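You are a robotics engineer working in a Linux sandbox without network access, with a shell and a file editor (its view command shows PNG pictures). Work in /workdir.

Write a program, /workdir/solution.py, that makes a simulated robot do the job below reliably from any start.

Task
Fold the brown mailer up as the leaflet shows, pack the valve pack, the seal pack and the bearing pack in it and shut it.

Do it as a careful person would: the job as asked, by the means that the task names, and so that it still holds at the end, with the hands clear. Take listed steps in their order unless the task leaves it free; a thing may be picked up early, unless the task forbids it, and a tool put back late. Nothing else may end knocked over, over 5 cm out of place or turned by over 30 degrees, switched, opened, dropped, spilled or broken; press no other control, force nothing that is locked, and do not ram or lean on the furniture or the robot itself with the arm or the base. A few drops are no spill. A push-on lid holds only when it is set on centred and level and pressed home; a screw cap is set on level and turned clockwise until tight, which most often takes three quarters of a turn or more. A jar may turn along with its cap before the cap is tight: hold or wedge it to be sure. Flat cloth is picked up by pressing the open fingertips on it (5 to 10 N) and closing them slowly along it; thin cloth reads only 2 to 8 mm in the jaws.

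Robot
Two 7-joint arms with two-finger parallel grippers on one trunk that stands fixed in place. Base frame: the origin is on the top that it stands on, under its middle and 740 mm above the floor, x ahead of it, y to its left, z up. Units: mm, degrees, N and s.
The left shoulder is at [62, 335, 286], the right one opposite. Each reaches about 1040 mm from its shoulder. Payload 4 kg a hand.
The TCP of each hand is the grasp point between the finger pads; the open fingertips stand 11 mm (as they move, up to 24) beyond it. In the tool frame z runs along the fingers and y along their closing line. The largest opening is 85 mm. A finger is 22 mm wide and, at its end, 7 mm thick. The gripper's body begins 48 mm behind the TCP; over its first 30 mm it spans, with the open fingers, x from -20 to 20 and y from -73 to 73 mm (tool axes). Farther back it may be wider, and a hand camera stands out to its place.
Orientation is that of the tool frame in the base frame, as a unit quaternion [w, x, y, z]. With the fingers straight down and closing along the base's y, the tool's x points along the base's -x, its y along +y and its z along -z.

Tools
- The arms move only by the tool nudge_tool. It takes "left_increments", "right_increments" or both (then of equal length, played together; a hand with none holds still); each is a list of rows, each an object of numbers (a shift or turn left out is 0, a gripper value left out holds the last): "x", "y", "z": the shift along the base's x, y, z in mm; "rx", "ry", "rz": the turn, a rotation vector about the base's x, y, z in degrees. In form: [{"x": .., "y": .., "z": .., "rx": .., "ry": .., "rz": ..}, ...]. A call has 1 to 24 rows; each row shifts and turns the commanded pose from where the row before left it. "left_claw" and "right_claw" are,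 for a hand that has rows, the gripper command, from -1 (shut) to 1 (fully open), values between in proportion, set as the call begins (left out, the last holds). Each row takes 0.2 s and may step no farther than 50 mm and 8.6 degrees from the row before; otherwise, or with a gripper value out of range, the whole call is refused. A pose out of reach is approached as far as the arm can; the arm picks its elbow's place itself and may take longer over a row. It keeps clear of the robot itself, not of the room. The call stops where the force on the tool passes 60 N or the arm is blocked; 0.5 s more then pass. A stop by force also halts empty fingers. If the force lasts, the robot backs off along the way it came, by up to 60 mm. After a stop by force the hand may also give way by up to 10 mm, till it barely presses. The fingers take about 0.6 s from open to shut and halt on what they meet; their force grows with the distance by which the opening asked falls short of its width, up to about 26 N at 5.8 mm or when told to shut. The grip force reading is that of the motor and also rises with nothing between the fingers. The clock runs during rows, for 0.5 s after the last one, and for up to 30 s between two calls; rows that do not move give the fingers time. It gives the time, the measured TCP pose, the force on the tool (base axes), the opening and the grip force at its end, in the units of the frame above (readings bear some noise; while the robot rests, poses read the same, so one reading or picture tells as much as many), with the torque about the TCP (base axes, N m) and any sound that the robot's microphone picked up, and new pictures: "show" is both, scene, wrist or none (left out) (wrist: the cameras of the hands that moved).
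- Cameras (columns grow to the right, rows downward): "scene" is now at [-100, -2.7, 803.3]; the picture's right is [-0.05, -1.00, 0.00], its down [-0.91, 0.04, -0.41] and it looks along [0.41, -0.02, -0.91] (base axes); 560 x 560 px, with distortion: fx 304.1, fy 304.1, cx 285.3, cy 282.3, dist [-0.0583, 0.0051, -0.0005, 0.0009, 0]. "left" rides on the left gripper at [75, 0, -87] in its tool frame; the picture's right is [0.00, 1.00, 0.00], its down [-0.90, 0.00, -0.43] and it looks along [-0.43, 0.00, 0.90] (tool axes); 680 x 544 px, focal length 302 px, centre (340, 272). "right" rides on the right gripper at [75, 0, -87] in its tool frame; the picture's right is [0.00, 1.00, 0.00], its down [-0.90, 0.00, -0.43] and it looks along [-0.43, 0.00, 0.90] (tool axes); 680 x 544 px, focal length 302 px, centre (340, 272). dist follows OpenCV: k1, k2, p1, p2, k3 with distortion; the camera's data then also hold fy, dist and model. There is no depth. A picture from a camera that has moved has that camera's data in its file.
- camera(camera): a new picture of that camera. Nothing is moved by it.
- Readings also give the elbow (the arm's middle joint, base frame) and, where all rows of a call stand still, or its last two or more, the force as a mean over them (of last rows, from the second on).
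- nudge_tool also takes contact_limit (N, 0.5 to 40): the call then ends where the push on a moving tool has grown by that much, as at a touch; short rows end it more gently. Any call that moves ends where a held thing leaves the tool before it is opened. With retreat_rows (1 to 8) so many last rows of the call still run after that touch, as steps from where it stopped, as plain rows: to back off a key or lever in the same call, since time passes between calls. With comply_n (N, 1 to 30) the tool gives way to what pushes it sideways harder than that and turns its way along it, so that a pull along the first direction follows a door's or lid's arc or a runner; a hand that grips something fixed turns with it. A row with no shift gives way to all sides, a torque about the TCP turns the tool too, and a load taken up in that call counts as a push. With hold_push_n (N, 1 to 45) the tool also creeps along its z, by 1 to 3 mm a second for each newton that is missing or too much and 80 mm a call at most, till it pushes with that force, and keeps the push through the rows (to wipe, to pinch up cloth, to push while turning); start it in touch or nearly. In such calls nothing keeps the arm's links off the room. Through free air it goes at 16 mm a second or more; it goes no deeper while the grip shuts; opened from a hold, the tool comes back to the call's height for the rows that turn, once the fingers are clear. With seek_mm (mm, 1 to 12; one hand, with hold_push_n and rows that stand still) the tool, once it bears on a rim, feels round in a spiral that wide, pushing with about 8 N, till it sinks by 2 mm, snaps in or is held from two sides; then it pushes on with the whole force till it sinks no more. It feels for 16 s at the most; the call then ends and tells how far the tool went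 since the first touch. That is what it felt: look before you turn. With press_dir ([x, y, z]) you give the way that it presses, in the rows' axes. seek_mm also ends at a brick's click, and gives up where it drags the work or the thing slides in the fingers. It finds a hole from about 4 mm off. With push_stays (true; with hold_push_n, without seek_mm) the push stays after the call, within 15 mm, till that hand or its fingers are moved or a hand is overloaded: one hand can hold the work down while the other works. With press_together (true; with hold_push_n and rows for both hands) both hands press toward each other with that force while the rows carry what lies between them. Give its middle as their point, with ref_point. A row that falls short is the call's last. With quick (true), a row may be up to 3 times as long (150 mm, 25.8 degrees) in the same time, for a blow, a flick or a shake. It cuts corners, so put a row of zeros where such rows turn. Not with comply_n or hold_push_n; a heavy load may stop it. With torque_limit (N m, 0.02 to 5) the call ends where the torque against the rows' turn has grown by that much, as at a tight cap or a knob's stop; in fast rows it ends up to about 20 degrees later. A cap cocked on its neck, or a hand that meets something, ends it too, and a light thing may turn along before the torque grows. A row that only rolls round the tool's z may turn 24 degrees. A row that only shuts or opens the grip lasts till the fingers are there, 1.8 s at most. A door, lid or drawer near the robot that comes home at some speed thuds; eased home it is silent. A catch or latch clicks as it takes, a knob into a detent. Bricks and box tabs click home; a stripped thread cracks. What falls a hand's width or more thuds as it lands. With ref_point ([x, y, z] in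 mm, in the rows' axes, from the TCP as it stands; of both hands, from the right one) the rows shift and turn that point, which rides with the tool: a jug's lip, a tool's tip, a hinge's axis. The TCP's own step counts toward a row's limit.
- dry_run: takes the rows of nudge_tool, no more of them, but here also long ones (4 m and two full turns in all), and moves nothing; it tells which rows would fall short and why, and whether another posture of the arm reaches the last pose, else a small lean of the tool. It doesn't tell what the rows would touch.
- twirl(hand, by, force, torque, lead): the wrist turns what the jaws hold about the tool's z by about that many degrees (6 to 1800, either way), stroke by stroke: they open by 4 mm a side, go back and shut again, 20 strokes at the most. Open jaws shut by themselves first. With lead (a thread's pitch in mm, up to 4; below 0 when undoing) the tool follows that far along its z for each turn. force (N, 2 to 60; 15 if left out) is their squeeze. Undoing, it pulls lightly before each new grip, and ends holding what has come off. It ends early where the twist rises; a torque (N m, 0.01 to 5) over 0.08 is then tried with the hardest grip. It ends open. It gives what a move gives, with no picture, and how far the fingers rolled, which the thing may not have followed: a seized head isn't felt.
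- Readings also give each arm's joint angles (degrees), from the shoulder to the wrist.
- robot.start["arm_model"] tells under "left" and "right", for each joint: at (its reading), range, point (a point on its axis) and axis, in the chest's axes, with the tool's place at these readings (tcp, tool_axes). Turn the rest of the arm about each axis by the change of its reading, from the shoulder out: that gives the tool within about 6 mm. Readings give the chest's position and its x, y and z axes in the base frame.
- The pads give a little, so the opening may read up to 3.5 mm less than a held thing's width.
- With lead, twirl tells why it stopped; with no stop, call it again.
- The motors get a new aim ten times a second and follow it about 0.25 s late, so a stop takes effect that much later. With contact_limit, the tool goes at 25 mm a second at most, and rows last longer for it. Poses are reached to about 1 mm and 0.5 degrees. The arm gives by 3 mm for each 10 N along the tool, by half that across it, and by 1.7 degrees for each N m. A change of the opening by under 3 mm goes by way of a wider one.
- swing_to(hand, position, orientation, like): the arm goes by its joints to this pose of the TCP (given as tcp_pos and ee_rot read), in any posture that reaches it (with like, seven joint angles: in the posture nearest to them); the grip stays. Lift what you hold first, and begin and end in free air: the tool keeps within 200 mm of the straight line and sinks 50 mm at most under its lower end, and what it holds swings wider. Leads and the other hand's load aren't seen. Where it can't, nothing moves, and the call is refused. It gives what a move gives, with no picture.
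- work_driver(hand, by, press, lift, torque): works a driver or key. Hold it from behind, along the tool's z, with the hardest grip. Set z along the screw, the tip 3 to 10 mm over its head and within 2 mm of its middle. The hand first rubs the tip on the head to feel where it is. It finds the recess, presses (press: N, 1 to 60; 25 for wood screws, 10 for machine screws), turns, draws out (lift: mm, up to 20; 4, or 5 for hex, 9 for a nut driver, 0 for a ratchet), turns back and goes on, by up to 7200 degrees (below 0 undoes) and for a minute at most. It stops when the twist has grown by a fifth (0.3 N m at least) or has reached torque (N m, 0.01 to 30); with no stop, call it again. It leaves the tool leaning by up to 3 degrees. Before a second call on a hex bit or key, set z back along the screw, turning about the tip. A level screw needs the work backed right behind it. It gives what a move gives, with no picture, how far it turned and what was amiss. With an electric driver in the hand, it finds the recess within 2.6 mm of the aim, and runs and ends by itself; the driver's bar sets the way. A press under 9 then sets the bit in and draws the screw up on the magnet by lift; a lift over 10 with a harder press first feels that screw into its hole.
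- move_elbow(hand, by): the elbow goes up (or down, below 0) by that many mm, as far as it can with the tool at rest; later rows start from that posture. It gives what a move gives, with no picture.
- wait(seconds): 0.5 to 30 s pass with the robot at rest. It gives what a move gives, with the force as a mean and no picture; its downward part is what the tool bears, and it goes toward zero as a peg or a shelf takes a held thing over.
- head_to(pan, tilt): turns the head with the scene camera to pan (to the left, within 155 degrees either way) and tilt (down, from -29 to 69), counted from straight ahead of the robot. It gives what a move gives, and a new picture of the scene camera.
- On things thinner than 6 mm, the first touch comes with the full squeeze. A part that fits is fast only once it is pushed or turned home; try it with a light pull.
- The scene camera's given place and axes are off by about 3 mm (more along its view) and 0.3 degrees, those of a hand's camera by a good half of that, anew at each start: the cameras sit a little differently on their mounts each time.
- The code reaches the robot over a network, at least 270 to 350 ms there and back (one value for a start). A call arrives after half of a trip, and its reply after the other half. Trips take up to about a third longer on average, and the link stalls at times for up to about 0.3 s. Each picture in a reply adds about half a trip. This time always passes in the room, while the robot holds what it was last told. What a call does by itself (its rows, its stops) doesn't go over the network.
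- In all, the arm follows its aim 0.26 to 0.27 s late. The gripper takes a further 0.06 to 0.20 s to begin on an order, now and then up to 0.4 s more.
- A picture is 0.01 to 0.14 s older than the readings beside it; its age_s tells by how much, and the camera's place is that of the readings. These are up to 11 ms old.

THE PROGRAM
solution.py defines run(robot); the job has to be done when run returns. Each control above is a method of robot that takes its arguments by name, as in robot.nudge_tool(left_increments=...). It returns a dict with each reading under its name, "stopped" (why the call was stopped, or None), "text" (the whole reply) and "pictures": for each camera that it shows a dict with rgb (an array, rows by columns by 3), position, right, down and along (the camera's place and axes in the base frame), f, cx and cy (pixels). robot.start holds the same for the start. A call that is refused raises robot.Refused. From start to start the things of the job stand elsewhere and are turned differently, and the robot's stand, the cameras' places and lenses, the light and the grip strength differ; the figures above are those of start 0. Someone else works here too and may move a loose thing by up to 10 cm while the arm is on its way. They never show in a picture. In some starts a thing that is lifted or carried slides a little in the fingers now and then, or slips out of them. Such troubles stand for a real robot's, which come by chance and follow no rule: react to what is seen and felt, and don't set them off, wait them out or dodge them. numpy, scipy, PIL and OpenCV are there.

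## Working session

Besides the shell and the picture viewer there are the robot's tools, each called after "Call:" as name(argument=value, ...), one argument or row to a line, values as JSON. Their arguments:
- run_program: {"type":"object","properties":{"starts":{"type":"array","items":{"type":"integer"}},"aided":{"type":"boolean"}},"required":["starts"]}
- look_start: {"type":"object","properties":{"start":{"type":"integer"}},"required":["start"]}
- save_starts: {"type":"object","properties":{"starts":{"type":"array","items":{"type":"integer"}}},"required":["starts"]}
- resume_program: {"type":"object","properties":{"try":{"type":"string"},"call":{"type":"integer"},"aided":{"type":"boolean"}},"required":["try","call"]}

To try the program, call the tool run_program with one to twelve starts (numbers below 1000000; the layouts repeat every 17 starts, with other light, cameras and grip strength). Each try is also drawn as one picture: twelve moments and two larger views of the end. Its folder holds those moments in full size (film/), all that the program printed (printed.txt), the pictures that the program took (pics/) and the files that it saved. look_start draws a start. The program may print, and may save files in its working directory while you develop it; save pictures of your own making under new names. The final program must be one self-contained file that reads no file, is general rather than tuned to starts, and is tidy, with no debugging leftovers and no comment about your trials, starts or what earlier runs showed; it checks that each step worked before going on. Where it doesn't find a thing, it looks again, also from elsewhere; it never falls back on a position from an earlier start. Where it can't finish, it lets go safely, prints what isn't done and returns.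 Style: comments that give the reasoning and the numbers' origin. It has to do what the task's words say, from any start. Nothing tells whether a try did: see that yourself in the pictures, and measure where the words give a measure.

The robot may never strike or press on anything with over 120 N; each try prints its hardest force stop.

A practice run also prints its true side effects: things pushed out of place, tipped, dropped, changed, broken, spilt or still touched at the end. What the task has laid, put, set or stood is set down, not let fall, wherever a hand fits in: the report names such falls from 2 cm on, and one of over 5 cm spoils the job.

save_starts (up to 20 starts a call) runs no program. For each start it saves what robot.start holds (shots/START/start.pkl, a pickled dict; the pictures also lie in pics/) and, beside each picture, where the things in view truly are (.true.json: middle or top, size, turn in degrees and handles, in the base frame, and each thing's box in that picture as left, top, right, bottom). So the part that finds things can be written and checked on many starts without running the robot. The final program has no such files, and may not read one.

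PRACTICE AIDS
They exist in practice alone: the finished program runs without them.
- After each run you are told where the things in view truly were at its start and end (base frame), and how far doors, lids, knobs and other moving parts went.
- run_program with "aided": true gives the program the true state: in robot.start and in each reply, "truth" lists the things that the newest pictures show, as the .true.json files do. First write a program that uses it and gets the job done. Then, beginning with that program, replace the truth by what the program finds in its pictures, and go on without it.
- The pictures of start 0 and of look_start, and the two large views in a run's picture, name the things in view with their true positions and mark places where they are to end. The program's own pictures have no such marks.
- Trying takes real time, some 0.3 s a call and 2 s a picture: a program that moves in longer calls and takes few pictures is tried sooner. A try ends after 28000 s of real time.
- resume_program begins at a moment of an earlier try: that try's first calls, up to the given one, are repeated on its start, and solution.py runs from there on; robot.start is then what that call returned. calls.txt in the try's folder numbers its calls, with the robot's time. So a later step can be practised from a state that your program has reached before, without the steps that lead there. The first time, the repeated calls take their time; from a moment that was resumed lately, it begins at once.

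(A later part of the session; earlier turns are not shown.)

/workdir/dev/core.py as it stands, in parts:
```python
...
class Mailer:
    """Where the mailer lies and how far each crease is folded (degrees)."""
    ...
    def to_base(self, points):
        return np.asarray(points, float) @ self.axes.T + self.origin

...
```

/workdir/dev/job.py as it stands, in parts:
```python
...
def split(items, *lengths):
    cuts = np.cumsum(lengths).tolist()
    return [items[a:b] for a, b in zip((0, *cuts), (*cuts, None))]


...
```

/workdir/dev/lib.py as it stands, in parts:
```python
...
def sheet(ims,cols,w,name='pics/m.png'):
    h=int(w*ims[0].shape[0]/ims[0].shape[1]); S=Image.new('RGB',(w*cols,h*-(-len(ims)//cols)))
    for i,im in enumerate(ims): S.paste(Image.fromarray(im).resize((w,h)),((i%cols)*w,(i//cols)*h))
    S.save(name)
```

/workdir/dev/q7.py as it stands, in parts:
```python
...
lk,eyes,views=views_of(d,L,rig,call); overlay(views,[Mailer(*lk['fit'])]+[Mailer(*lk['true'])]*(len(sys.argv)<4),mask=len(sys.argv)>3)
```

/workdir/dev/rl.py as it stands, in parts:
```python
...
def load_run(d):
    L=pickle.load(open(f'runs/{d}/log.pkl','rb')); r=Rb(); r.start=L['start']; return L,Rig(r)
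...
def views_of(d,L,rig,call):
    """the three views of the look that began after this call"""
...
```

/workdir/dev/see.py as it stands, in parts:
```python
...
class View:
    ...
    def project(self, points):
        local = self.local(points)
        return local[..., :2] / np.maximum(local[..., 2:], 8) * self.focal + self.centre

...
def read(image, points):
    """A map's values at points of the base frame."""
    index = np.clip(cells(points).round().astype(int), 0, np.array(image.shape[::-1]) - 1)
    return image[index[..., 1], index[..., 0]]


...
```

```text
truly, at the start (base frame, mm): brown mailer middle [265.0, -62.0, 2.0], turned 105.0 degrees; valve pack middle [279.0, -392.0, 10.0], turned 102.0 degrees; brown mailer inside top [262.0, -63.0, 3.0], turned 105.0 degrees; seal pack middle [171.0, -310.0, 9.0], turned 112.0 degrees; bearing pack middle [71.0, 183.0, 9.0], turned 96.0 degrees; brown mailer left inner wall middle [320.0, -264.0, 2.0], turned to 0.0 degrees (shut 90.0, open 0.0); brown mailer front wall middle [360.0, -36.0, 2.0], turned to 0.0 degrees (shut 90.0, open 0.0); brown mailer left front ear middle [394.0, -167.0, 2.0], turned to -0.0 degrees (shut 90.0, open 0.0); brown mailer left wall top middle [311.0, -231.0, 2.0], turned to 0.0 degrees (shut 90.0, open 0.0); brown mailer left outer wall middle [302.0, -197.0, 2.0], turned to 0.0 degrees (shut 90.0, open 0.0); brown mailer right front ear middle [324.0, 93.0, 2.0], turned to -0.0 degrees (shut 90.0, open 0.0); brown mailer left back ear middle [207.0, -217.0, 2.0], turned to 0.0 degrees (shut 90.0, open 0.0)
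truly, at the end (base frame, mm): brown mailer middle [334.0, -79.0, 2.0], turned 86.0 degrees; valve pack middle [279.0, -392.0, 10.0], turned 102.0 degrees; brown mailer inside top [330.0, -78.0, 3.0], turned 86.0 degrees; seal pack middle [171.0, -310.0, 9.0], turned 112.0 degrees; bearing pack middle [71.0, 183.0, 9.0], turned 96.0 degrees; brown mailer left inner wall middle [324.0, -243.0, 76.0], turned to 48.5 degrees (shut 90.0, open 0.0); brown mailer left front ear middle [373.0, -193.0, 38.0], turned to 76.1 degrees (shut 90.0, open 0.0); brown mailer left wall top middle [324.0, -239.0, 43.0], turned to 0.5 degrees (shut 90.0, open 0.0); brown mailer left lid wing middle [234.0, -193.0, 128.0], turned to 0.2 degrees (shut 90.0, open 0.0); brown mailer left outer wall middle [326.0, -212.0, 21.0], turned to 38.3 degrees (shut 90.0, open 0.0); brown mailer tuck flap middle [225.0, -72.0, 218.0], turned to 0.0 degrees (shut 90.0, open 0.0); brown mailer right inner wall middle [343.0, 71.0, 82.0], turned to 56.1 degrees (shut 90.0, open 0.0); brown mailer front wall middle [408.0, -83.0, 32.0], turned to 74.9 degrees (shut 90.0, open 0.0); brown mailer left back ear middle [282.0, -186.0, 38.0], turned to 79.7 degrees (shut 90.0, open 0.0); brown mailer lid middle [241.0, -73.0, 127.0], turned to 3.2 degrees (shut 90.0, open 0.0); brown mailer right wall top middle [344.0, 76.0, 49.0], turned to 1.5 degrees (shut 90.0, open 0.0)
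truly, parts that move: brown mailer left inner wall turns from 90 (shut) to 0 (open) degrees: 0 at the start, 0 to 103 on the way, 48.5 at the end; brown mailer front wall turns from 90 (shut) to 0 (open) degrees: 0 at the start, -38.6 to 135.9 on the way, 74.9 at the end; brown mailer left front ear turns from 90 (shut) to 0 (open) degrees: -0 at the start, -2.8 to 144.8 on the way, 76.1 at the end; brown mailer left wall top turns from 90 (shut) to 0 (open) degrees: 0 at the start, -1.4 to 10.2 on the way, 0.5 at the end; brown mailer left outer wall turns from 90 (shut) to 0 (open) degrees: 0 at the start, -1.6 to 96.8 on the way, 38.3 at the end; brown mailer right front ear turns from 90 (shut) to 0 (open) degrees: -0 at the start, -2.8 to 143.7 on the way, 75.6 at the end; brown mailer left back ear turns from 90 (shut) to 0 (open) degrees: 0 at the start, -0.7 to 151.2 on the way, 79.7 at the end; brown mailer right inner wall turns from 90 (shut) to 0 (open) degrees: 0 at the start, 0 to 108.1 on the way, 56.1 at the end
Stopped: an inner wall does not stay in its slots. Not done: roll the inner walls into their slots; pack the three packs; fold the lid's wings and tuck flap; shut the lid.
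!!(the jaws did not close on the three layers of card)@255 drag roll_1 !!(the jaws did not close on the three layers of card)@293 drag roll_1 !!(stopped in row 7 (left hand): the force on the too)@326 stand_back [330 733s] cpu 234

start 13: the program ran to its end; ended at 1393 s after 676 calls; force stops 2, the hardest at 66 N; side effects: none; picture: runs/052_start13/film.png
truly, at the start (base frame, mm): brown mailer middle [244.0, 449.0, 2.0], turned -147.0 degrees; valve pack middle [528.0, 603.0, 10.0], turned -179.0 degrees; brown mailer inside top [246.0, 446.0, 3.0], turned -147.0 degrees; seal pack middle [533.0, 455.0, 9.0], turned 157.0 degrees; bearing pack middle [167.0, 127.0, 9.0], turned -71.0 degrees; brown mailer left inner wall middle [420.0, 562.0, 2.0], turned to 0.0 degrees (shut 90.0, open 0.0); brown mailer left wall top middle [391.0, 544.0, 2.0], turned to 0.0 degrees (shut 90.0, open 0.0); brown mailer left outer wall middle [361.0, 525.0, 2.0], turned to 0.0 degrees (shut 90.0, open 0.0); leaflet middle [591.0, 112.0, 133.0], turned -123.0 degrees; brown mailer left front ear middle [305.0, 604.0, 2.0], turned to -0.0 degrees (shut 90.0, open 0.0); brown mailer left back ear middle [409.0, 441.0, 2.0], turned to 0.0 degrees (shut 90.0, open 0.0); brown mailer tuck flap middle [399.0, 208.0, 2.0], turned to -0.0 degrees (shut 90.0, open 0.0); brown mailer right lid wing middle [248.0, 219.0, 2.0], turned to 0.0 degrees (shut 90.0, open 0.0); brown mailer left lid wing middle [451.0, 350.0, 2.0], turned to 0.0 degrees (shut 90.0, open 0.0); brown mailer front wall middle [191.0, 532.0, 2.0], turned to 0.0 degrees (shut 90.0, open 0.0); brown mailer lid middle [349.0, 286.0, 2.0], turned to -0.0 degrees (shut 90.0, open 0.0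)
truly, at the end (base frame, mm): brown mailer middle [397.0, 215.0, 2.0], turned 115.0 degrees; valve pack middle [425.0, 165.0, 13.0], turned -154.0 degrees; brown mailer inside top [393.0, 214.0, 3.0], turned 115.0 degrees; seal pack middle [376.0, 272.0, 12.0], turned -155.0 degrees; bearing pack middle [398.0, 216.0, 12.0], turned 25.0 degrees; brown mailer tuck flap middle [381.0, 208.0, 207.0], turned to 45.2 degrees (shut 90.0, open 0.0); brown mailer lid middle [349.0, 193.0, 128.0], turned to 9.7 degrees (shut 90.0, open 0.0); brown mailer left lid wing middle [411.0, 117.0, 125.0], turned to 95.7 degrees (shut 90.0, open 0.0); brown mailer right lid wing middle [330.0, 289.0, 125.0], turned to 93.7 degrees (shut 90.0, open 0.0); brown mailer right wall top middle [352.0, 310.0, 65.0], turned to 85.2 degrees (shut 90.0, open 0.0); brown mailer left wall top middle [442.0, 120.0, 64.0], turned to 91.8 degrees (shut 90.0, open 0.0); brown mailer front wall middle [458.0, 244.0, 33.0], turned to 87.4 degrees (shut 90.0, open 0.0); brown mailer left front ear middle [476.0, 136.0, 33.0], turned to 89.6 degrees (shut 90.0, open 0.0); leaflet middle [596.0, 109.0, 133.0], turned -123.0 degrees; brown mailer right inner wall middle [354.0, 307.0, 34.0], turned to 94.1 degrees (shut 90.0, open 0.0); brown mailer left inner wall middle [440.0, 124.0, 33.0], turned to 87.6 degrees (shut 90.0, open 0.0)
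truly, parts that move: brown mailer left inner wall turns from 90 (shut) to 0 (open) degrees: 0 at the start, 0 to 135.7 on the way, 87.6 at the end; brown mailer left wall top turns from 90 (shut) to 0 (open) degrees: 0 at the start, -1.3 to 94.1 on the way, 91.8 at the end; brown mailer left outer wall turns from 90 (shut) to 0 (open) degrees: 0 at the start, 0 to 95.9 on the way, 89.6 at the end; brown mailer left front ear turns from 90 (shut) to 0 (open) degrees: -0 at the start, -1.9 to 147.6 on the way, 89.6 at the end; brown mailer left back ear turns from 90 (shut) to 0 (open) degrees: 0 at the start, 0 to 143.7 on the way, 89.6 at the end; brown mailer tuck flap turns from 90 (shut) to 0 (open) degrees: -0 at the start, -0.6 to 108.9 on the way, 45.2 at the end; brown mailer right lid wing turns from 90 (shut) to 0 (open) degrees: 0 at the start, 0 to 156.9 on the way, 93.7 at the end; brown mailer left lid wing turns from 90 (shut) to 0 (open) degrees: 0 at the start, 0 to 161.3 on the way, 95.7 at the end
Stopped: the lid does not stay shut. Not done: shut the lid.
push_lid push_lid push_lid push_lid push_lid push_lid push_lid stand_back [676 1393s] cpu 369

start 14: the program ran to its end; ended at 640 s after 286 calls; force stops 0; side effects: none; picture: runs/052_start14/film.png
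truly, at the start (base frame, mm): brown mailer middle [245.0, -114.0, 2.0], turned 55.0 degrees; valve pack middle [237.0, -383.0, 10.0], turned 180.0 degrees; brown mailer inside top [241.0, -112.0, 3.0], turned 55.0 degrees; seal pack middle [339.0, -372.0, 9.0], turned -25.0 degrees; bearing pack middle [117.0, 215.0, 9.0], turned 73.0 degrees; brown mailer right front ear middle [402.0, -60.0, 2.0], turned to -0.0 degrees (shut 90.0, open 0.0); brown mailer right inner wall middle [366.0, 56.0, 2.0], turned to 0.0 degrees (shut 90.0, open 0.0); brown mailer right wall top middle [346.0, 28.0, 2.0], turned to 0.0 degrees (shut 90.0, open 0.0); brown mailer right outer wall middle [326.0, 0.0, 2.0], turned to 0.0 degrees (shut 90.0, open 0.0); brown mailer front wall middle [324.0, -171.0, 2.0], turned to 0.0 degrees (shut 90.0, open 0.0); brown mailer right back ear middle [244.0, 52.0, 2.0], turned to 0.0 degrees (shut 90.0, open 0.0)
truly, at the end (base frame, mm): brown mailer middle [349.0, 4.0, 2.0], turned 90.0 degrees; valve pack middle [237.0, -383.0, 10.0], turned 180.0 degrees; brown mailer inside top [345.0, 4.0, 3.0], turned 90.0 degrees; seal pack middle [339.0, -372.0, 9.0], turned -25.0 degrees; bearing pack middle [117.0, 215.0, 9.0], turned 73.0 degrees; brown mailer left lid wing middle [283.0, -115.0, 131.0], turned to 23.8 degrees (shut 90.0, open 0.0); brown mailer right lid wing middle [272.0, 124.0, 131.0], turned to -0.5 degrees (shut 90.0, open 0.0); brown mailer left wall top middle [350.0, -146.0, 53.0], turned to 31.2 degrees (shut 90.0, open 0.0); brown mailer left inner wall middle [350.0, -117.0, 66.0], turned to 80.5 degrees (shut 90.0, open 0.0); brown mailer right wall top middle [348.0, 109.0, 65.0], turned to 85.4 degrees (shut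 90.0, open 0.0); brown mailer left front ear middle [386.0, -102.0, 31.0], turned to 87.8 degrees (shut 90.0, open 0.0); brown mailer left outer wall middle [350.0, -125.0, 26.0], turned to 49.3 degrees (shut 90.0, open 0.0); brown mailer right outer wall middle [348.0, 112.0, 33.0], turned to 89.6 degrees (shut 90.0, open 0.0); brown mailer right inner wall middle [349.0, 105.0, 34.0], turned to 93.9 degrees (shut 90.0, open 0.0); brown mailer tuck flap middle [266.0, 3.0, 222.0], turned to 0.0 degrees (shut 90.0, open 0.0); brown mailer right back ear middle [310.0, 109.0, 34.0], turned to 89.6 degrees (shut 90.0, open 0.0)
truly, parts that move: brown mailer right front ear turns from 90 (shut) to 0 (open) degrees: -0 at the start, -3.5 to 148.2 on the way, 89.6 at the end; brown mailer right inner wall turns from 90 (shut) to 0 (open) degrees: 0 at the start, 0 to 139.2 on the way, 93.9 at the end; brown mailer right wall top turns from 90 (shut) to 0 (open) degrees: 0 at the start, -1.5 to 86.6 on the way, 85.4 at the end; brown mailer right outer wall turns from 90 (shut) to 0 (open) degrees: 0 at the start, -1.7 to 95.1 on the way, 89.6 at the end; brown mailer front wall turns from 90 (shut) to 0 (open) degrees: 0 at the start, -37.9 to 136.3 on the way, 90.8 at the end; brown mailer right back ear turns from 90 (shut) to 0 (open) degrees: 0 at the start, -0.5 to 150.2 on the way, 89.6 at the end; brown mailer left front ear turns from 90 (shut) to 0 (open) degrees: -0 at the start, -3.5 to 145.7 on the way, 87.8 at the end; brown mailer left outer wall turns from 90 (shut) to 0 (open) degrees: 0 at the start, -1.4 to 95.7 on the way, 49.3 at the end
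Stopped: an inner wall does not stay in its slots. Not done: roll the inner walls into their slots; pack the three packs; fold the lid's wings and tuck flap; shut the lid.
roll_1 roll_-1 !!(the jaws did not close on the three layers of card)@255 roll_-1 !!(the jaws did not close on the three layers of card)@268 roll_-1 !!(the jaws did not close on the three layers of card)@281 stand_back [286 640s] cpu 204

start 15: the program ran to its end; ended at 1245 s after 574 calls; force stops 0; side effects: none; picture: runs/052_start15/film.png
truly, at the start (base frame, mm): brown mailer middle [289.0, 193.0, 2.0], turned 108.0 degrees; valve pack middle [64.0, -148.0, 10.0], turned 146.0 degrees; brown mailer inside top [285.0, 192.0, 3.0], turned 108.0 degrees; seal pack middle [316.0, -118.0, 9.0], turned -1.0 degrees; bearing pack middle [224.0, 497.0, 9.0], turned 122.0 degrees; brown mailer left wall top middle [343.0, 27.0, 2.0], turned to 0.0 degrees (shut 90.0, open 0.0); brown mailer left inner wall middle [353.0, -6.0, 2.0], turned to 0.0 degrees (shut 90.0, open 0.0); brown mailer left outer wall middle [332.0, 60.0, 2.0], turned to 0.0 degrees (shut 90.0, open 0.0); brown mailer left front ear middle [422.0, 95.0, 2.0], turned to -0.0 degrees (shut 90.0, open 0.0); brown mailer left back ear middle [238.0, 35.0, 2.0], turned to 0.0 degrees (shut 90.0, open 0.0); brown mailer right front ear middle [340.0, 351.0, 2.0], turned to -0.0 degrees (shut 90.0, open 0.0); brown mailer front wall middle [382.0, 223.0, 2.0], turned to 0.0 degrees (shut 90.0, open 0.0); brown mailer back wall middle [196.0, 163.0, 2.0], turned to -0.0 degrees (shut 90.0, open 0.0); brown mailer left lid wing middle [139.0, 19.0, 2.0], turned to 0.0 degrees (shut 90.0, open 0.0);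 brown mailer right inner wall middle [225.0, 393.0, 2.0], turned to 0.0 degrees (shut 90.0, open 0.0); brown mailer right wall top middle [235.0, 360.0, 2.0], turned to 0.0 degrees (shut 90.0, open 0.0)
truly, at the end (base frame, mm): brown mailer middle [411.0, 14.0, 2.0], turned 103.0 degrees; valve pack middle [427.0, -43.0, 13.0], turned -167.0 degrees; brown mailer inside top [407.0, 13.0, 3.0], turned 103.0 degrees; seal pack middle [399.0, 69.0, 12.0], turned 13.0 degrees; bearing pack middle [419.0, 13.0, 12.0], turned 12.0 degrees; brown mailer left lid wing middle [392.0, -89.0, 130.0], turned to 93.0 degrees (shut 90.0, open 0.0); brown mailer right lid wing middle [348.0, 97.0, 130.0], turned to 94.9 degrees (shut 90.0, open 0.0); brown mailer tuck flap middle [369.0, 4.0, 212.0], turned to 47.7 degrees (shut 90.0, open 0.0); brown mailer right wall top middle [387.0, 116.0, 65.0], turned to 85.8 degrees (shut 90.0, open 0.0); brown mailer left wall top middle [435.0, -88.0, 65.0], turned to 85.6 degrees (shut 90.0, open 0.0); brown mailer right outer wall middle [386.0, 120.0, 33.0], turned to 89.6 degrees (shut 90.0, open 0.0); brown mailer right inner wall middle [388.0, 113.0, 34.0], turned to 93.5 degrees (shut 90.0, open 0.0); brown mailer left outer wall middle [436.0, -92.0, 33.0], turned to 89.6 degrees (shut 90.0, open 0.0); brown mailer left inner wall middle [434.0, -85.0, 34.0], turned to 93.8 degrees (shut 90.0, open 0.0); brown mailer left front ear middle [471.0, -80.0, 32.0], turned to 89.6 degrees (shut 90.0, open 0.0); brown mailer lid middle [347.0, -1.0, 129.0], turned to 2.6 degrees (shut 90.0, open 0.0)
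truly, parts that move: brown mailer left wall top turns from 90 (shut) to 0 (open) degrees: 0 at the start, -1.6 to 86.5 on the way, 85.6 at the end; brown mailer left inner wall turns from 90 (shut) to 0 (open) degrees: 0 at the start, 0 to 139.7 on the way, 93.8 at the end; brown mailer left outer wall turns from 90 (shut) to 0 (open) degrees: 0 at the start, -1.3 to 94 on the way, 89.6 at the end; brown mailer left front ear turns from 90 (shut) to 0 (open) degrees: -0 at the start, -2.8 to 145.6 on the way, 89.6 at the end; brown mailer left back ear turns from 90 (shut) to 0 (open) degrees: 0 at the start, -0.5 to 149.5 on the way, 89.6 at the end; brown mailer right front ear turns from 90 (shut) to 0 (open) degrees: -0 at the start, -2.8 to 142.6 on the way, 89.6 at the end; brown mailer front wall turns from 90 (shut) to 0 (open) degrees: 0 at the start, -37 to 135.9 on the way, 90.5 at the end; brown mailer back wall turns from 90 (shut) to 0 (open) degrees: -0 at the start, -0 to 137 on the way, 88.9 at the end
Stopped: the lid does not stay shut. Not done: shut the lid.
push_lid push_lid push_lid push_lid push_lid push_lid push_lid stand_back [574 1245s] cpu 303
```

```bash
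cd /workdir
tail -qn1 rep/?.txt; awk '/^push_lid/{n++} n==1' runs/052_start7/log.txt | cut -c1-220; echo; awk '/^push_lid/{n++} n==2' runs/052_start15/log.txt | cut -c1-220
```

```text
n 427 pos mean 2.25 p95 3.7 >3.5: 23 >6: 18 yaw>2: 12 badfolds 88 cpu 1.8
n 427 pos mean 2.03 p95 2.8 >3.5: 15 >6: 7 yaw>2: 1 badfolds 79 cpu 1.8
n 427 pos mean 1.80 p95 2.8 >3.5: 14 >6: 8 yaw>2: 4 badfolds 56 cpu 1.7
push_lid [427 915s]
    [428 925s] r[-49. 123. 317.] F[-0.6  0.2  0.3] w0.0
    [429 928s] r[-33. 129. 158.] F[ 0.1 -0.3  0.1] w0.0
  way[429 928s] 34 right lean(-0,-0,-v)@[-35. 127. 157.] hold lean(13,-0,+u)@[111.  14.  61.]
  look[432 929s] (342,-3,90) shift 1 edges 170 stray 0.015 n2 cpu 1.9 lid=-0 tuck=52~3 | err 1.4 w-:90/99 w+:89/96
    [433 937s] r[-36.  45. 166.] F[-0.4 -0.1  0. ] w0.0 stopped in row 9 (right hand): the force on the tool changed by as much as was asked; the commanded pose now l
    [434 938s] r[-36.  47. 187.] F[ 0.1  0.  -0.4] w0.0
  look[437 939s] (350,-1,94) shift 16 edges 331 stray 0.025 n4 cpu 2.6 lid=19 tuck=47 | err 1.9 back:86/90 lid:19/12 w+:89/112

push_lid [460 1015s]
    [461 1021s] r[-35.  80. 168.] F[-1.5 -0.5  0. ] w0.1
  way[461 1021s] 35 right lean(-0,-0,-v)@[-35.  79. 170.] hold lean(13,-0,+u)@[111.  14.  61.]
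  look[464 1023s] (351,1,91) shift 1 edges 240 stray 0.019 n2 cpu 1.7 lid=19 o-=90 | err 1.4 t-:90/86 back:85/90 lid:19/11 w+:93/104
    [465 1028s] r[-37.  45. 169.] F[-1.  -0.3  0. ] w0.1 stopped in row 5 (right hand): the force on the tool changed by as much as was asked; the commanded pose now l
    [466 1030s] r[-36.  45. 191.] F[-0.  -0.2  0.1] w0.1
  look[469 1031s] (357,3,95) shift 15 edges 318 stray 0.025 n4 cpu 2.7 lid=20 | err 1.7 t-:90/86 back:86/91 lid:20/12 w+:93/107
```

```bash
cd /workdir; for s in 8 12; do awk '/^roll 1/{n++} n==1' runs/052_start$s/log.txt | cut -c1-230 | head -24; echo; done
```

```text
roll 1 [214 464s]
    [215 469s] l[72. -6. 13.] F[ 0.5  0.2 -0.3] w0.1
    [216 474s] l[212.  -9. 185.] F[-0.1 -0.4  0.4] w44.5 r[-116.    1.   83.] F[ 0.4  0.2 -0.3] w83.3
    elbow [217 477s] right 168 -> 23 2.7s tool 0.5 
    [218 478s] l[211. -10.  77.] F[ 0.8 -0.2 -0.2] w44.5
  way[218 478s] 24 left lean(45,-8,-v)@[209.  -8.  77.] hold lean(-0,-0,-u)@[-89.   0.  48.]
  look[221 479s] (345,-2,90) shift 0 edges 597 stray 0.042 n2 cpu 2.1 o-=47 i-=52 | err 1.1 back:65/70 be-:78/82
    [222 484s] r[-114.    3.   66.] F[-2.  -0.3  5.6] w84.5
    [223 485s] r[-105.    2.   61.] F[-1.3 -0.5  5.1] w62.3
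    [224 487s] r[-95.   0.  54.] F[ 0.4 -1.2  5.3] w45.6
    [225 489s] r[-88.  -0.  49.] F[-0.3 -0.5  5.7] w38.7
    [226 491s] r[-88.  -0.  48.] F[-0.6 -1.   9.5] w38.7
  look[229 492s] (345,-1,90) shift 1 edges 467 stray 0.058 n2 cpu 3.2 front=92 back=91 o+=39 i+=52 fe-=112~4 be-=112~4 | err 2.1 fe-:112/104
    [230 499s] l[94. -8. 57.] F[0.4 0.2 2.2] w44.8
    [231 501s] l[90. -5. 59.] F[1.6 0.7 1.5] w63.2 stopped in row 7 (left hand): the force on the tool passed its limit at 64 N (the readings are from after the 
    [232 503s] l[ 91. -18. 141.] F[-0.2 -0.2  0.3] w49.7
    [233 504s] r[-98.   2.  40.] F[ 0.3 -0.3  0.3] w45.4
    [234 506s] r[-107.    4.   46.] F[-0.2 -0.1  0. ] w61.5
    [235 507s] r[-117.    5.   49.] F[-0.4 -0.8  0.2] w82.5
    [236 509s] r[-117.    6.   68.] F[-0.2 -0.1 -0.9] w82.5
  !! Slip stopped in row 7 (left hand): the force on the tool passed its limit at 64 N (the readings are from after the stop); the commanded pose is now the measured one [236 509s]
  look[239 510s] (337,-55,87) shift 59 edges 335 stray 0.023 n8 cpu 15.0 front=75 back=78 fe+=38 be+=79~4 o+=48 t+=-15~9 i+=68~8 fe-=78~4 be-=77~4 | err 1.8 fe+:38/75 t+:-15/1 i+:68/55 be-:77/81
    [240 529s] r[-32. -85.  63.] F[0.5 0.4 0. ] w30.0 l[301. -98. 270.] F[-0.1 -0.   0.2] w49.7
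  look[243 530s] (338,-56,87) shift 2 edges 342 stray 0.034 n2 cpu 3.6 front=75 back=77 o+=47 t+=-10~9 i+=63~8 | err 1.1 fe+:38/75 i+:63/55 be-:77/81

roll 1 [225 496s]
    [226 502s] l[45. -7. 12.] F[ 0.5 -0.3  0. ] w0.1
    [227 507s] l[ 231. -188.  228.] F[-1.2 -0.4  0.4] w44.1 r[-114.    3.  189.] F[-1.1  0.6 -0.2] w83.8
    [228 512s] l[260. -79. 168.] F[-0.1  0.9 -0.8] w44.1 r[-114.    3.   81.] F[ 1.   0.6 -0.2] w83.8
    [229 515s] l[212.  -8.  77.] F[-1.   0.5 -0.9] w44.1
  way[229 515s] 24 left lean(45,-8,-v)@[209.  -8.  77.] hold lean(-0,-0,+u)@[-89.   0.  48.]
  look[232 517s] (344,-1,91) shift 1 edges 519 stray 0.022 n2 cpu 2.1 i+=53 o-=46 i-=52~4 | err 2.1
    [233 521s] l[211.  -8.  79.] F[-1.2 -0.5  0.3] w44.1 r[-115.    4.   82.] F[-0.6 -0.7  0. ] w84.4
  way[233 521s] 30 left lean(45,-8,-v)@[209.  -8.  77.] hold lean(-0,-0,+u)@[-89.   0.  48.]
  look[236 523s] (344,-1,91) shift 0 edges 523 stray 0.021 n2 cpu 1.7 i-=52 | err 1.6
    [237 528s] r[-115.    2.   66.] F[0.5 0.3 6. ] w84.4
    [238 529s] r[-105.    1.   62.] F[-0.4 -0.1  4.6] w61.9
    [239 531s] r[-96.  -0.  56.] F[ 0.9 -0.6  4.3] w44.4
    [240 533s] r[-89.  -2.  52.] F[-1.  -1.9  8.3] w39.5
    [241 535s] r[-89.  -2.  51.] F[-0.  -2.4 10.6] w39.6
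  look[244 536s] (343,-2,91) shift 1 edges 391 stray 0.019 n2 cpu 3.4 front=93 back=91 o+=39 i+=50 fe-=112~4 be-=112~4 | err 0.8 fe-:112/106 be-:112/102
    [245 544s] l[94. -7. 56.] F[ 0.2 -1.1  2.4] w44.7
    [246 546s] l[90. 15. 27.] F[-0.4  0.3 -0.6] w44.4
    [247 548s] l[94. 15. 23.] F[-0.7 -0.2  0.6] w30.4
    [248 549s] l[100.  15.  20.] F[-0.8  0.5  0.5] w18.4
    [249 551s] r[-90.  -1.  24.] F[ 0.   0.8 -0.2] w52.0
    [250 552s] l[104.  15.  15.] F[-0.2  0.3  0.1] w0.1
    [251 554s] l[105.   0.  98.] F[-1.2  0.2  0. ] w49.8
    [252 556s] r[-96.   2.  41.] F[ 0.4 -0.   0.3] w45.1
```

```bash
cd /workdir; cat > dev/q22.py <<'EOF'
# compact print of the log after the n-th line that starts with a label
import sys,re
label,n,count=sys.argv[1],int(sys.argv[2]),int(sys.argv[3])
for d in sys.argv[4:]:
    L=open(f'/workdir/runs/{d}/log.txt').read().split('\n'); idx=[i for i,l in enumerate(L) if l.startswith(label)]
    if len(idx)<n: continue
    i=idx[n-1]; j=next((k for k in range(i+1,len(L)) if L[k][:1] not in ' '),len(L)); part=L[i+1:j]
    w=max([k for k,l in enumerate(part) if l.startswith('  way')],default=0); out=[]
    for l in part[w:][:count]:
        l=re.sub(r'\[(\d+) \d+s\]',r'\1',l); l=re.sub(r' (n\d+ cpu [\d.]+|edges \d+ stray [\d.]+)','',l); l=re.sub(r'\. ?(?=[ \]])','',l); l=re.sub(r'\s+',' ',l).replace('[ ','[').replace('stopped in ','STOP ').replace('the force on the tool','F')
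        out.append(l.strip()[:150])
    print('==',d,'|',' | '.join(out))
EOF
python3 dev/q22.py 'roll 1' 1 20 052_start{0,2,7,10,14,15}
```

```text
== 052_start0 | way227 24 left lean(45,-8,-v)@[209 -8 77] hold lean(-0,-0,-u)@[-89 0 48] | look230 (345,-0,91) shift 2 o-=46 i-=52 | err 2.2 be-:78/82 | 231 r[-115 2 64] F[-1 -0.2 4.5] w82.4 | 232 r[-105 0 60] F[-1.5 -0.1 4.9] w62.9 | 233 r[-95 -1 54] F[-2.1 -0.1 8.2] w45.6 | 234 r[-89 -2 50] F[-1.5 -1.1 10] w36.7 | 235 r[-88 -2 47] F[-0.2 -1.3 11.1] w39.7 | look238 (345,-0,91) shift 0 front=92 back=91 o+=39 fe-=112~4 be-=112~4 | err 2.4 fe-:112/100 be-:112/103 | 239 l[94 -7 53] F[4.5 0 2.6] w44.3 | 240 l[88 14 26] F[-0.8 -1.2 3.2] w44.3 | 241 l[93 14 21] F[-0.1 0.7 1.3] w31.7 STOP row 3 (left hand): the held thing left the tool; the commanded pose is now the measured one | 242 l[101 14 20] F[-1.2 -0.6 1.2] w20.1 | 243 r[-88 -0 28] F[0.7 -1.4 3] w59.0 | 244 l[105 14 18] F[0.8 0.6 6.1] w10.0 | 245 l[105 13 15] F[7.1 4.8 43.5] w9.8 | 246 l[105 11 13] F[5.7 5.4 42.3] w10.1 | 247 l[104 11 12] F[6.9 7.3 44] w10.9 | 248 l[104 14 17] F[-3.1 3.3 16.2] w17.7 | 249 l[105 15 17] F[-0.2 3.1 24.5] w10.4 | 250 l[105 14 17] F[4 8.3 41.2] w9.9
== 052_start2 | way215 24 left lean(45,-8,-v)@[209 -8 77] hold lean(-0,-0,-u)@[-89 0 48] | look218 (344,2,89) shift 1 i+=53 o-=45 i-=52 | err 2.1 fe+:78/74 back:66/71 w-:0/7 | 219 r[-114 3 67] F[-0.8 0.2 6.4] w83.1 | 220 r[-106 3 62] F[0.1 -0.7 4.8] w62.1 | 221 r[-96 0 57] F[-0.4 -0.8 6] w45.7 | 222 r[-89 -0 53] F[-1.1 -0.5 7.1] w38.8 | 223 r[-89 -1 52] F[0.8 -0.3 10.4] w39.1 | look226 (344,1,90) shift 1 front=91 back=91 o+=37 fe-=112~4 be-=111~4 | err 1.9 fe-:112/106 be-:111/104 w-:0/7 | 227 l[94 -9 58] F[3.8 0.5 1.6] w44.1 | 228 l[89 12 28] F[2.3 -2.4 3] w44.6 | 229 l[92 14 24] F[1.5 -0.8 0.9] w30.4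 STOP row 3 (left hand): the held thing left the tool; the commanded pose is now the measured one | 230 l[97 14 22] F[-6.2 0.8 3.4] w20.2 | 231 r[-88 -0 55] F[-0 0.6 2.3] w55.6 | 232 l[103 14 19] F[-1.8 1.4 7.8] w9.3 | 233 l[103 14 19] F[2.8 4.1 44] w9.3 | 234 l[103 12 14] F[4.4 5.8 46.1] w9.8 | 235 l[102 11 11] F[2.4 6.3 43.5] w11.0 heard: click, click | 236 l[106 0 81] F[-0.1 0.5 0.6] w24.8 | look239 (340,-1,90) shift 5 fe+=90 be+=90 o+=89 t+=90 i+=90 fe-=100~3 be-=100~3 | err 1.8 w-:0/7
== 052_start7 | way278 30 left lean(45,-8,-v)@[209 -8 77] hold lean(-0,-0,+u)@[-89 0 48] | look281 (346,-4,90) shift 1 | err 0.7 i-:58/51 back:65/70 | 282 r[-113 3 66] F[-0 0.3 6.6] w82.7 | 283 r[-104 2 60] F[-0.4 -1.2 3.5] w62.0 | 284 r[-95 0 54] F[0.4 -0.5 5.8] w44.6 | 285 r[-88 -0 50] F[-0.2 -0.2 6.3] w42.0 | 286 r[-88 -1 49] F[-0.3 -0.9 10.5] w38.8 | look289 (346,-3,90) shift 1 front=93 back=91 o+=36 fe-=112~4 be-=112~4 | err 1.5 fe-:112/104 i-:55/51 be-:112/103 | 290 l[95 -8 56] F[3.8 -1.8 3] w44.8 | 291 l[88 13 28] F[0.2 -1.6 2.2] w44.8 | 292 l[91 14 25] F[-0.6 -1.6 1.7] w30.3 STOP row 3 (left hand): the held thing left the tool; the commanded pose is now the measured one | 293 l[99 15 23] F[-4.4 0.9 5] w20.1 | 294 r[-89 -0 47] F[-0.3 -1.2 2.2] w58.8 | 295 l[105 15 19] F[-3.9 0.8 9.1] w9.2 | 296 l[105 14 18] F[3.2 5.2 45.2] w9.2 | 297 l[105 12 12] F[1.9 5.6 45.5] w10.1 heard: click, click | 298 l[106 -0 85] F[-0.6 -0.2 -0.7] w24.7 | look301 (342,-2,90) shift 5 fe+=90 be+=90 o+=90 t+=90 i+=90 fe-=100~3 be-=100~3 i-=54 | err 2.1 fe-:100/96
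== 052_start10 | way273 24 left lean(45,-8,-v)@[209 -8 77] hold lean(-0,-0,+u)@[-89 0 48] | look276 (341,2,88) shift 0 o-=48 i-=56~3 | err 1.9 w-:0/56 be-:78/73 i-:56/53 be+:78/82 | 277 r[-114 3 66] F[-0.6 -0.2 7.4] w86.3 | 278 r[-104 2 62] F[-0.6 -0.1 5.4] w62.4 | 279 r[-94 1 57] F[-0.3 -0 6.5] w45.1 | 280 r[-87 -0 52] F[0 -0.5 6.7] w41.8 | 281 r[-87 -0 50] F[-0 0.8 8.7] w37.5 | look284 (343,0,88) shift 4 front=93 back=79 o+=43 fe-=112~4 be-=112~4 o-=44 | err 2.4 w-:0/44 be-:112/76 i-:56/53 fe-:112/100 | 285 r[-97 1 41] F[0.2 -0.4 0.5] w45.6 | 286 r[-106 3 47] F[1 0.4 0.3] w63.6 | 287 r[-116 4 51] F[-0.3 -0.5 0.9] w85.2 | 288 r[-115 4 69] F[-1 0.2 -0.1] w85.2 | !! Slip the long walls were not drawn upright 288 | look291 (340,-13,87) shift 16 front=75 back=86 fe+=78~3 be+=78~4 o+=43 t+=3~9 i+=46~9 fe-=78~4 be-=78~4 i-=53 | err 2.9 w-:0/44 be-:78/68 back:86/72 f
== 052_start14 | way215 27 left lean(45,-8,-v)@[209 -8 77] hold lean(-0,-0,+u)@[-89 0 48] | look218 (348,2,89) shift 1 i+=58 o-=45 i-=52 | err 1.6 i+:58/52 back:65/71 w-:0/8 | 219 r[-114 3 65] F[-0.5 0.1 7] w85.8 | 220 r[-104 3 60] F[-1.3 -0.3 5.4] w62.6 | 221 r[-95 1 55] F[-0.6 -0.6 4.6] w50.7 | 222 r[-89 1 50] F[0.2 -0.2 6.9] w38.5 | 223 r[-89 1 46] F[0.4 0.3 8.7] w40.1 | look226 (348,3,89) shift 1 front=93 back=91 i+=53 fe-=112~4 be-=112~4 i-=55 | err 2.4 fe-:112/100 i-:55/51 be-:112/96 w-:0/8 | 227 l[96 -8 57] F[0 -0.3 2.6] w44.7 | 228 l[91 15 27] F[-0.9 -0.8 1.5] w44.7 | 229 l[94 15 24] F[-1.5 0.4 -0.5] w30.5 STOP row 3 (left hand): the held thing left the tool; the commanded pose is now the measured one | 230 l[100 14 21] F[-2.4 0.1 -0.3] w18.4 STOP row 3 (left hand): the held thing left the tool; the commanded pose is now the measured one | 231 r[-89 0 47] F[0.5 -0.7 2.1] w58.7 | 232 l[105 13 18] F[-1.4 -0.3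 6.2] w9.2 | 233 l[104 13 18] F[2.5 3.8 43.8] w9.2 | 234 l[104 12 13] F[3.2 4.5 44.9] w9.7 heard: click, click | 235 l[105 0 86] F[-0 0.6 0.5] w24.8 | look238 (347,2,89) shift 3 fe+=90 be+=90 o+=90 t+=90 i+=90 fe-=100~3 be-=100~3 | err 1.1 i+:90/94 t+:90/86 i-:56/51 be-:100/96 w-:0/8
== 052_start15 | way279 24 left lean(45,-8,-v)@[209 -8 77] hold lean(-0,-0,-u)@[-89 0 48] | look282 (348,-2,90) shift 2 i+=52 o-=46 i-=52 | err 1.3 back:66/71 | 283 r[-114 3 65] F[0.1 -0.2 4] w84.1 | 284 r[-105 0 60] F[0.6 -0.3 5.7] w61.8 | 285 r[-97 1 55] F[-1.1 0.2 5.5] w43.1 | 286 r[-90 -1 51] F[-1.8 -0.8 8.9] w36.3 | 287 r[-91 -1 50] F[0.1 -1.3 10.2] w37.1 | look290 (347,-1,90) shift 1 front=92 back=91 o+=39 fe-=112~4 be-=112~4 | err 1.9 fe-:112/102 be-:112/99 | 291 l[98 -9 55] F[3.8 -0.8 -0.3] w36.5 | 292 l[91 14 27] F[-1 0.2 1.7] w43.8 | 293 l[95 15 23] F[-1.7 1.2 4.6] w30.6 | 294 l[100 15 21] F[-3 -0.4 3.1] w19.9 | 295 r[-92 -1 56] F[-1.2 -0.7 1.2] w52.2 | 296 l[106 15 19] F[0.8 -0.2 7.2] w9.4 | 297 l[106 15 18] F[3.6 3.2 45.7] w9.4 | 298 l[107 13 13] F[5.3 5.2 46.3] w9.8 heard: click, click | 299 l[109 1 85] F[-0.7 0 0.2] w24.8 | look302 (347,1,90) shift 2 fe+=90 be+=90 o+=89 t+=90 i+=90 fe-=100~3 be-=100~3 | err 1.3 be-:100/92
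```

```bash
cd /workdir; python3 dev/q22.py 'roll -1' 1 20 052_start{2,14,7}; grep -n "w-:" runs/052_start10/log.txt | head -2 | cut -c1-200;  python3 dev/q22.py 'fold_ear be-' 1 20 052_start{10,2,7}; cat rep/d.txt | tail -1
```

```text
== 052_start2 | way242 22 right lean(-45,-8,-v)@[-209 -8 77] hold lean(-0,-0,+u)@[70 -10 4] | look245 (340,-1,90) shift 1 | err 1.3 fe-:100/88 w-:0/7 | 246 l[69 -10 5] F[0.4 -0.1 -0.4] w0.0 | 247 l[69 -10 2] F[4.6 6 32.8] w0.0 | look250 (340,-1,90) shift 0 | err 1.3 fe-:100/88 w-:0/7 | 251 r[-92 -6 57] F[-0.4 1.6 7.5] w47.9 | 252 r[-92 14 36] F[-14.3 5.2 25.9] w52.3 | 253 r[-96 14 32] F[-12.7 6.3 27.5] w52.8 | 254 r[-101 15 30] F[-9.9 5.3 28.9] w52.5 | 255 r[-104 15 29] F[-7.8 7.9 37.3] w53.1 | 256 r[-100 7 63] F[0.3 -0.9 2] w52.3 STOP row 4 (right hand): the held thing left the tool; the commanded pose is now the measured one | !! Slip the jaws did not close on the three layers of card 256 | look259 (340,-1,90) shift 1 front=91 back=86 fe-=100~4 be-=100~4 o-=45 t-=60~6 i-=97~7 | err 0.6 fe-:100/88 t-:60/54 i-:97/64 w-:0/8
== 052_start14 | way241 25 right lean(-45,-8,-v)@[-209 -8 77] hold lean(-0,-0,+u)@[70 -10 4] | look244 (346,2,89) shift 1 front=91 | err 1.6 i+:90/94 t+:90/86 fe-:100/88 w-:0/8 | 245 l[70 -10 4] F[-0.1 -0.3 0.2] w0.3 | 246 l[70 -11 2] F[5.7 4.6 34.9] w0.3 | look249 (346,2,89) shift 0 i-=53 | err 0.7 i+:90/94 t+:90/86 fe-:100/88 w-:0/8 | 250 r[-94 -8 58] F[-2.1 -1.3 8] w49.3 | 251 r[-84 0 48] F[2.6 -14 45] w52.5 | 252 r[-91 1 43] F[-1.4 -13.1 45.3] w47.1 | 253 r[-92 1 41] F[7.9 -12.8 43.4] w46.8 | 254 r[-94 1 40] F[10.7 -11.8 51.9] w46.8 | 255 r[-95 -12 122] F[-0.1 0.1 0] w50.9 | !! Slip the jaws did not close on the three layers of card 255 | look258 (348,3,90) shift 4 front=92 back=87 fe-=100~4 be-=100~4 o-=60 t-=8~8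 i-=97~8 | err 1.8 i+:90/94 t+:90/86 fe-:100/88 t-:8/3 w-:0/25
== 052_start7 | way305 25 right lean(-45,-8,-v)@[-209 -8 77] hold lean(-0,-0,+u)@[70 -10 4] | look308 (342,-3,90) shift 1 | err 1.4 fe-:100/88 | 309 l[70 -10 4] F[-0.4 0.1 -0.5] w0.0 | 310 l[69 -10 2] F[6 5.3 35] w0.0 | look313 (342,-3,90) shift 0 i-=51 | err 1.3 fe-:100/88 | 314 r[-95 -7 56] F[-1.5 -0.2 2.5] w44.8 | 315 r[-91 14 28] F[-3.4 -2.7 2.7] w45.4 | 316 r[-97 14 23] F[-3.4 -1.1 2.7] w31.1 | 317 r[-101 14 20] F[-1.4 -0.2 3.4] w20.4 | 318 r[-106 14 18] F[-1 -1.2 9.2] w9.1 | 319 r[-106 14 18] F[-6.6 3.6 45.1] w9.1 | 320 r[-106 13 12] F[-8.5 5.2 44.5] w9.6 heard: click, click | 321 r[-106 1 86] F[0.2 -0.2 0.6] w24.6 | look324 (343,-3,91) shift 1 fe-=90 be-=90 o-=91 t-=90 i-=90 | err 2.5
142:  look[180 474s] (341,2,88) shift 10 edges 235 stray 0.031 n2 cpu 2.3 back=64 be-=78~4 | err 1.9 w-:0/57 be-:78/73 be+:78/81
171:  look[215 546s] (341,1,88) shift 0 edges 322 stray 0.020 n2 cpu 1.6 i+=51 | err 1.1 w-:0/57 be-:78/73
== 052_start10 | way167 25 right lean(-13,-23,-u)@[-161 127 25] hold lean(-0,-0,-v)@[45 -10 4] | look170 (343,-2,91) shift 0 front=70 be-=1 | err 2.5 be+:78/82 | 171 l[44 -10 5] F[-0.1 -0.8 0.5] w0.0 | 172 l[43 -11 2] F[5.9 6.1 32.9] w0.0 | look175 (343,-2,91) shift 0 | err 2.4 be+:78/82 | 176 r[-72 49 37] F[-1.9 -0.2 0.9] w0.1 | 177 r[-138 50 48] F[0.9 0.6 0.7] w0.1 | look180 (341,2,88) shift 10 back=64 be-=78~4 | err 1.9 w-:0/57 be-:78/73 be+:78/81
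== 052_start2 | way113 25 right lean(-13,-23,-u)@[-161 127 24] hold lean(-0,-0,-v)@[45 -10 4] | look116 (343,3,90) shift 1 front=72 be-=1 | err 0.3 fe+:78/74 back:65/70 | 117 l[45 -12 3] F[-0.6 0.8 -0.4] w0.0 | 118 l[46 -12 3] F[6.5 6 34.2] w0.0 | look121 (343,3,90) shift 1 | err 0.8 fe+:78/74 back:65/70 | 122 r[-72 47 37] F[-0.4 -1.2 -0.4] w0.0 | 123 r[-139 47 47] F[-0.4 -0.4 0.5] w0.0 | look126 (343,2,90) shift 1 back=65 be-=78~4 | err 1.2 fe+:78/74 back:65/71 w-:0/7
== 052_start7 | way165 23 right lean(-38,-19,+u)@[-163 111 32] hold lean(-0,-0,-v)@[45 -10 4] | look168 (346,-2,90) shift 1 front=74 be-=4 | err 2.2 be-:4/0 back:65/70 | 169 l[45 -10 4] F[-0.7 0.2 -0.1] w0.1 | 170 l[45 -10 3] F[5.6 7.2 34.8] w0.1 | look173 (346,-2,91) shift 1 | err 3.0 be-:4/0 back:65/70 | 174 r[-70 49 36] F[0.2 -0.8 0.9] w0.0 | 175 r[-138 48 48] F[0.5 0.8 -1.2] w0.0 | look178 (346,-2,91) shift 1 back=65 be-=82 | err 2.5 back:65/70
n 427 pos mean 2.15 p95 2.7 >3.5: 14 >6: 7 yaw>2: 1 badfolds 82 cpu 1.7
```

```bash
cd /workdir; cat dev/q7.py; cat > dev/q23.py <<'EOF'
# plain pictures of looks: RUN:call[:cams] ...
exec(open('/workdir/dev/rl.py').read())
ims=[]
for a in sys.argv[1:]:
    d,c,*cams=a.split(':'); L,rig=load_run(d); lk,eyes,views=views_of(d,L,rig,int(c)-3); T=Mailer(*lk['true'])
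    for v in views:
        if not cams or v.camera[0] in cams[0]:
            im=v.rgb
            if v.camera=='scene':
                x,y=np.clip(v.project(T.to_base((0,20,50))).astype(int),110,450); im=im[y-88:y+88,x-110:x+110]
            ims.append(cv2.resize(im,(680,544),interpolation=cv2.INTER_CUBIC))
sheet(ims,3,520,'pics/m.png')
EOF
python3 dev/q23.py 052_start14:249 052_start14:258
```

```text
exec(open('/workdir/dev/rl.py').read())
d=sys.argv[1]; L,rig=load_run(d); call=int(sys.argv[2])-3
lk,eyes,views=views_of(d,L,rig,call); overlay(views,[Mailer(*lk['fit'])]+[Mailer(*lk['true'])]*(len(sys.argv)<4),mask=len(sys.argv)>3)
```

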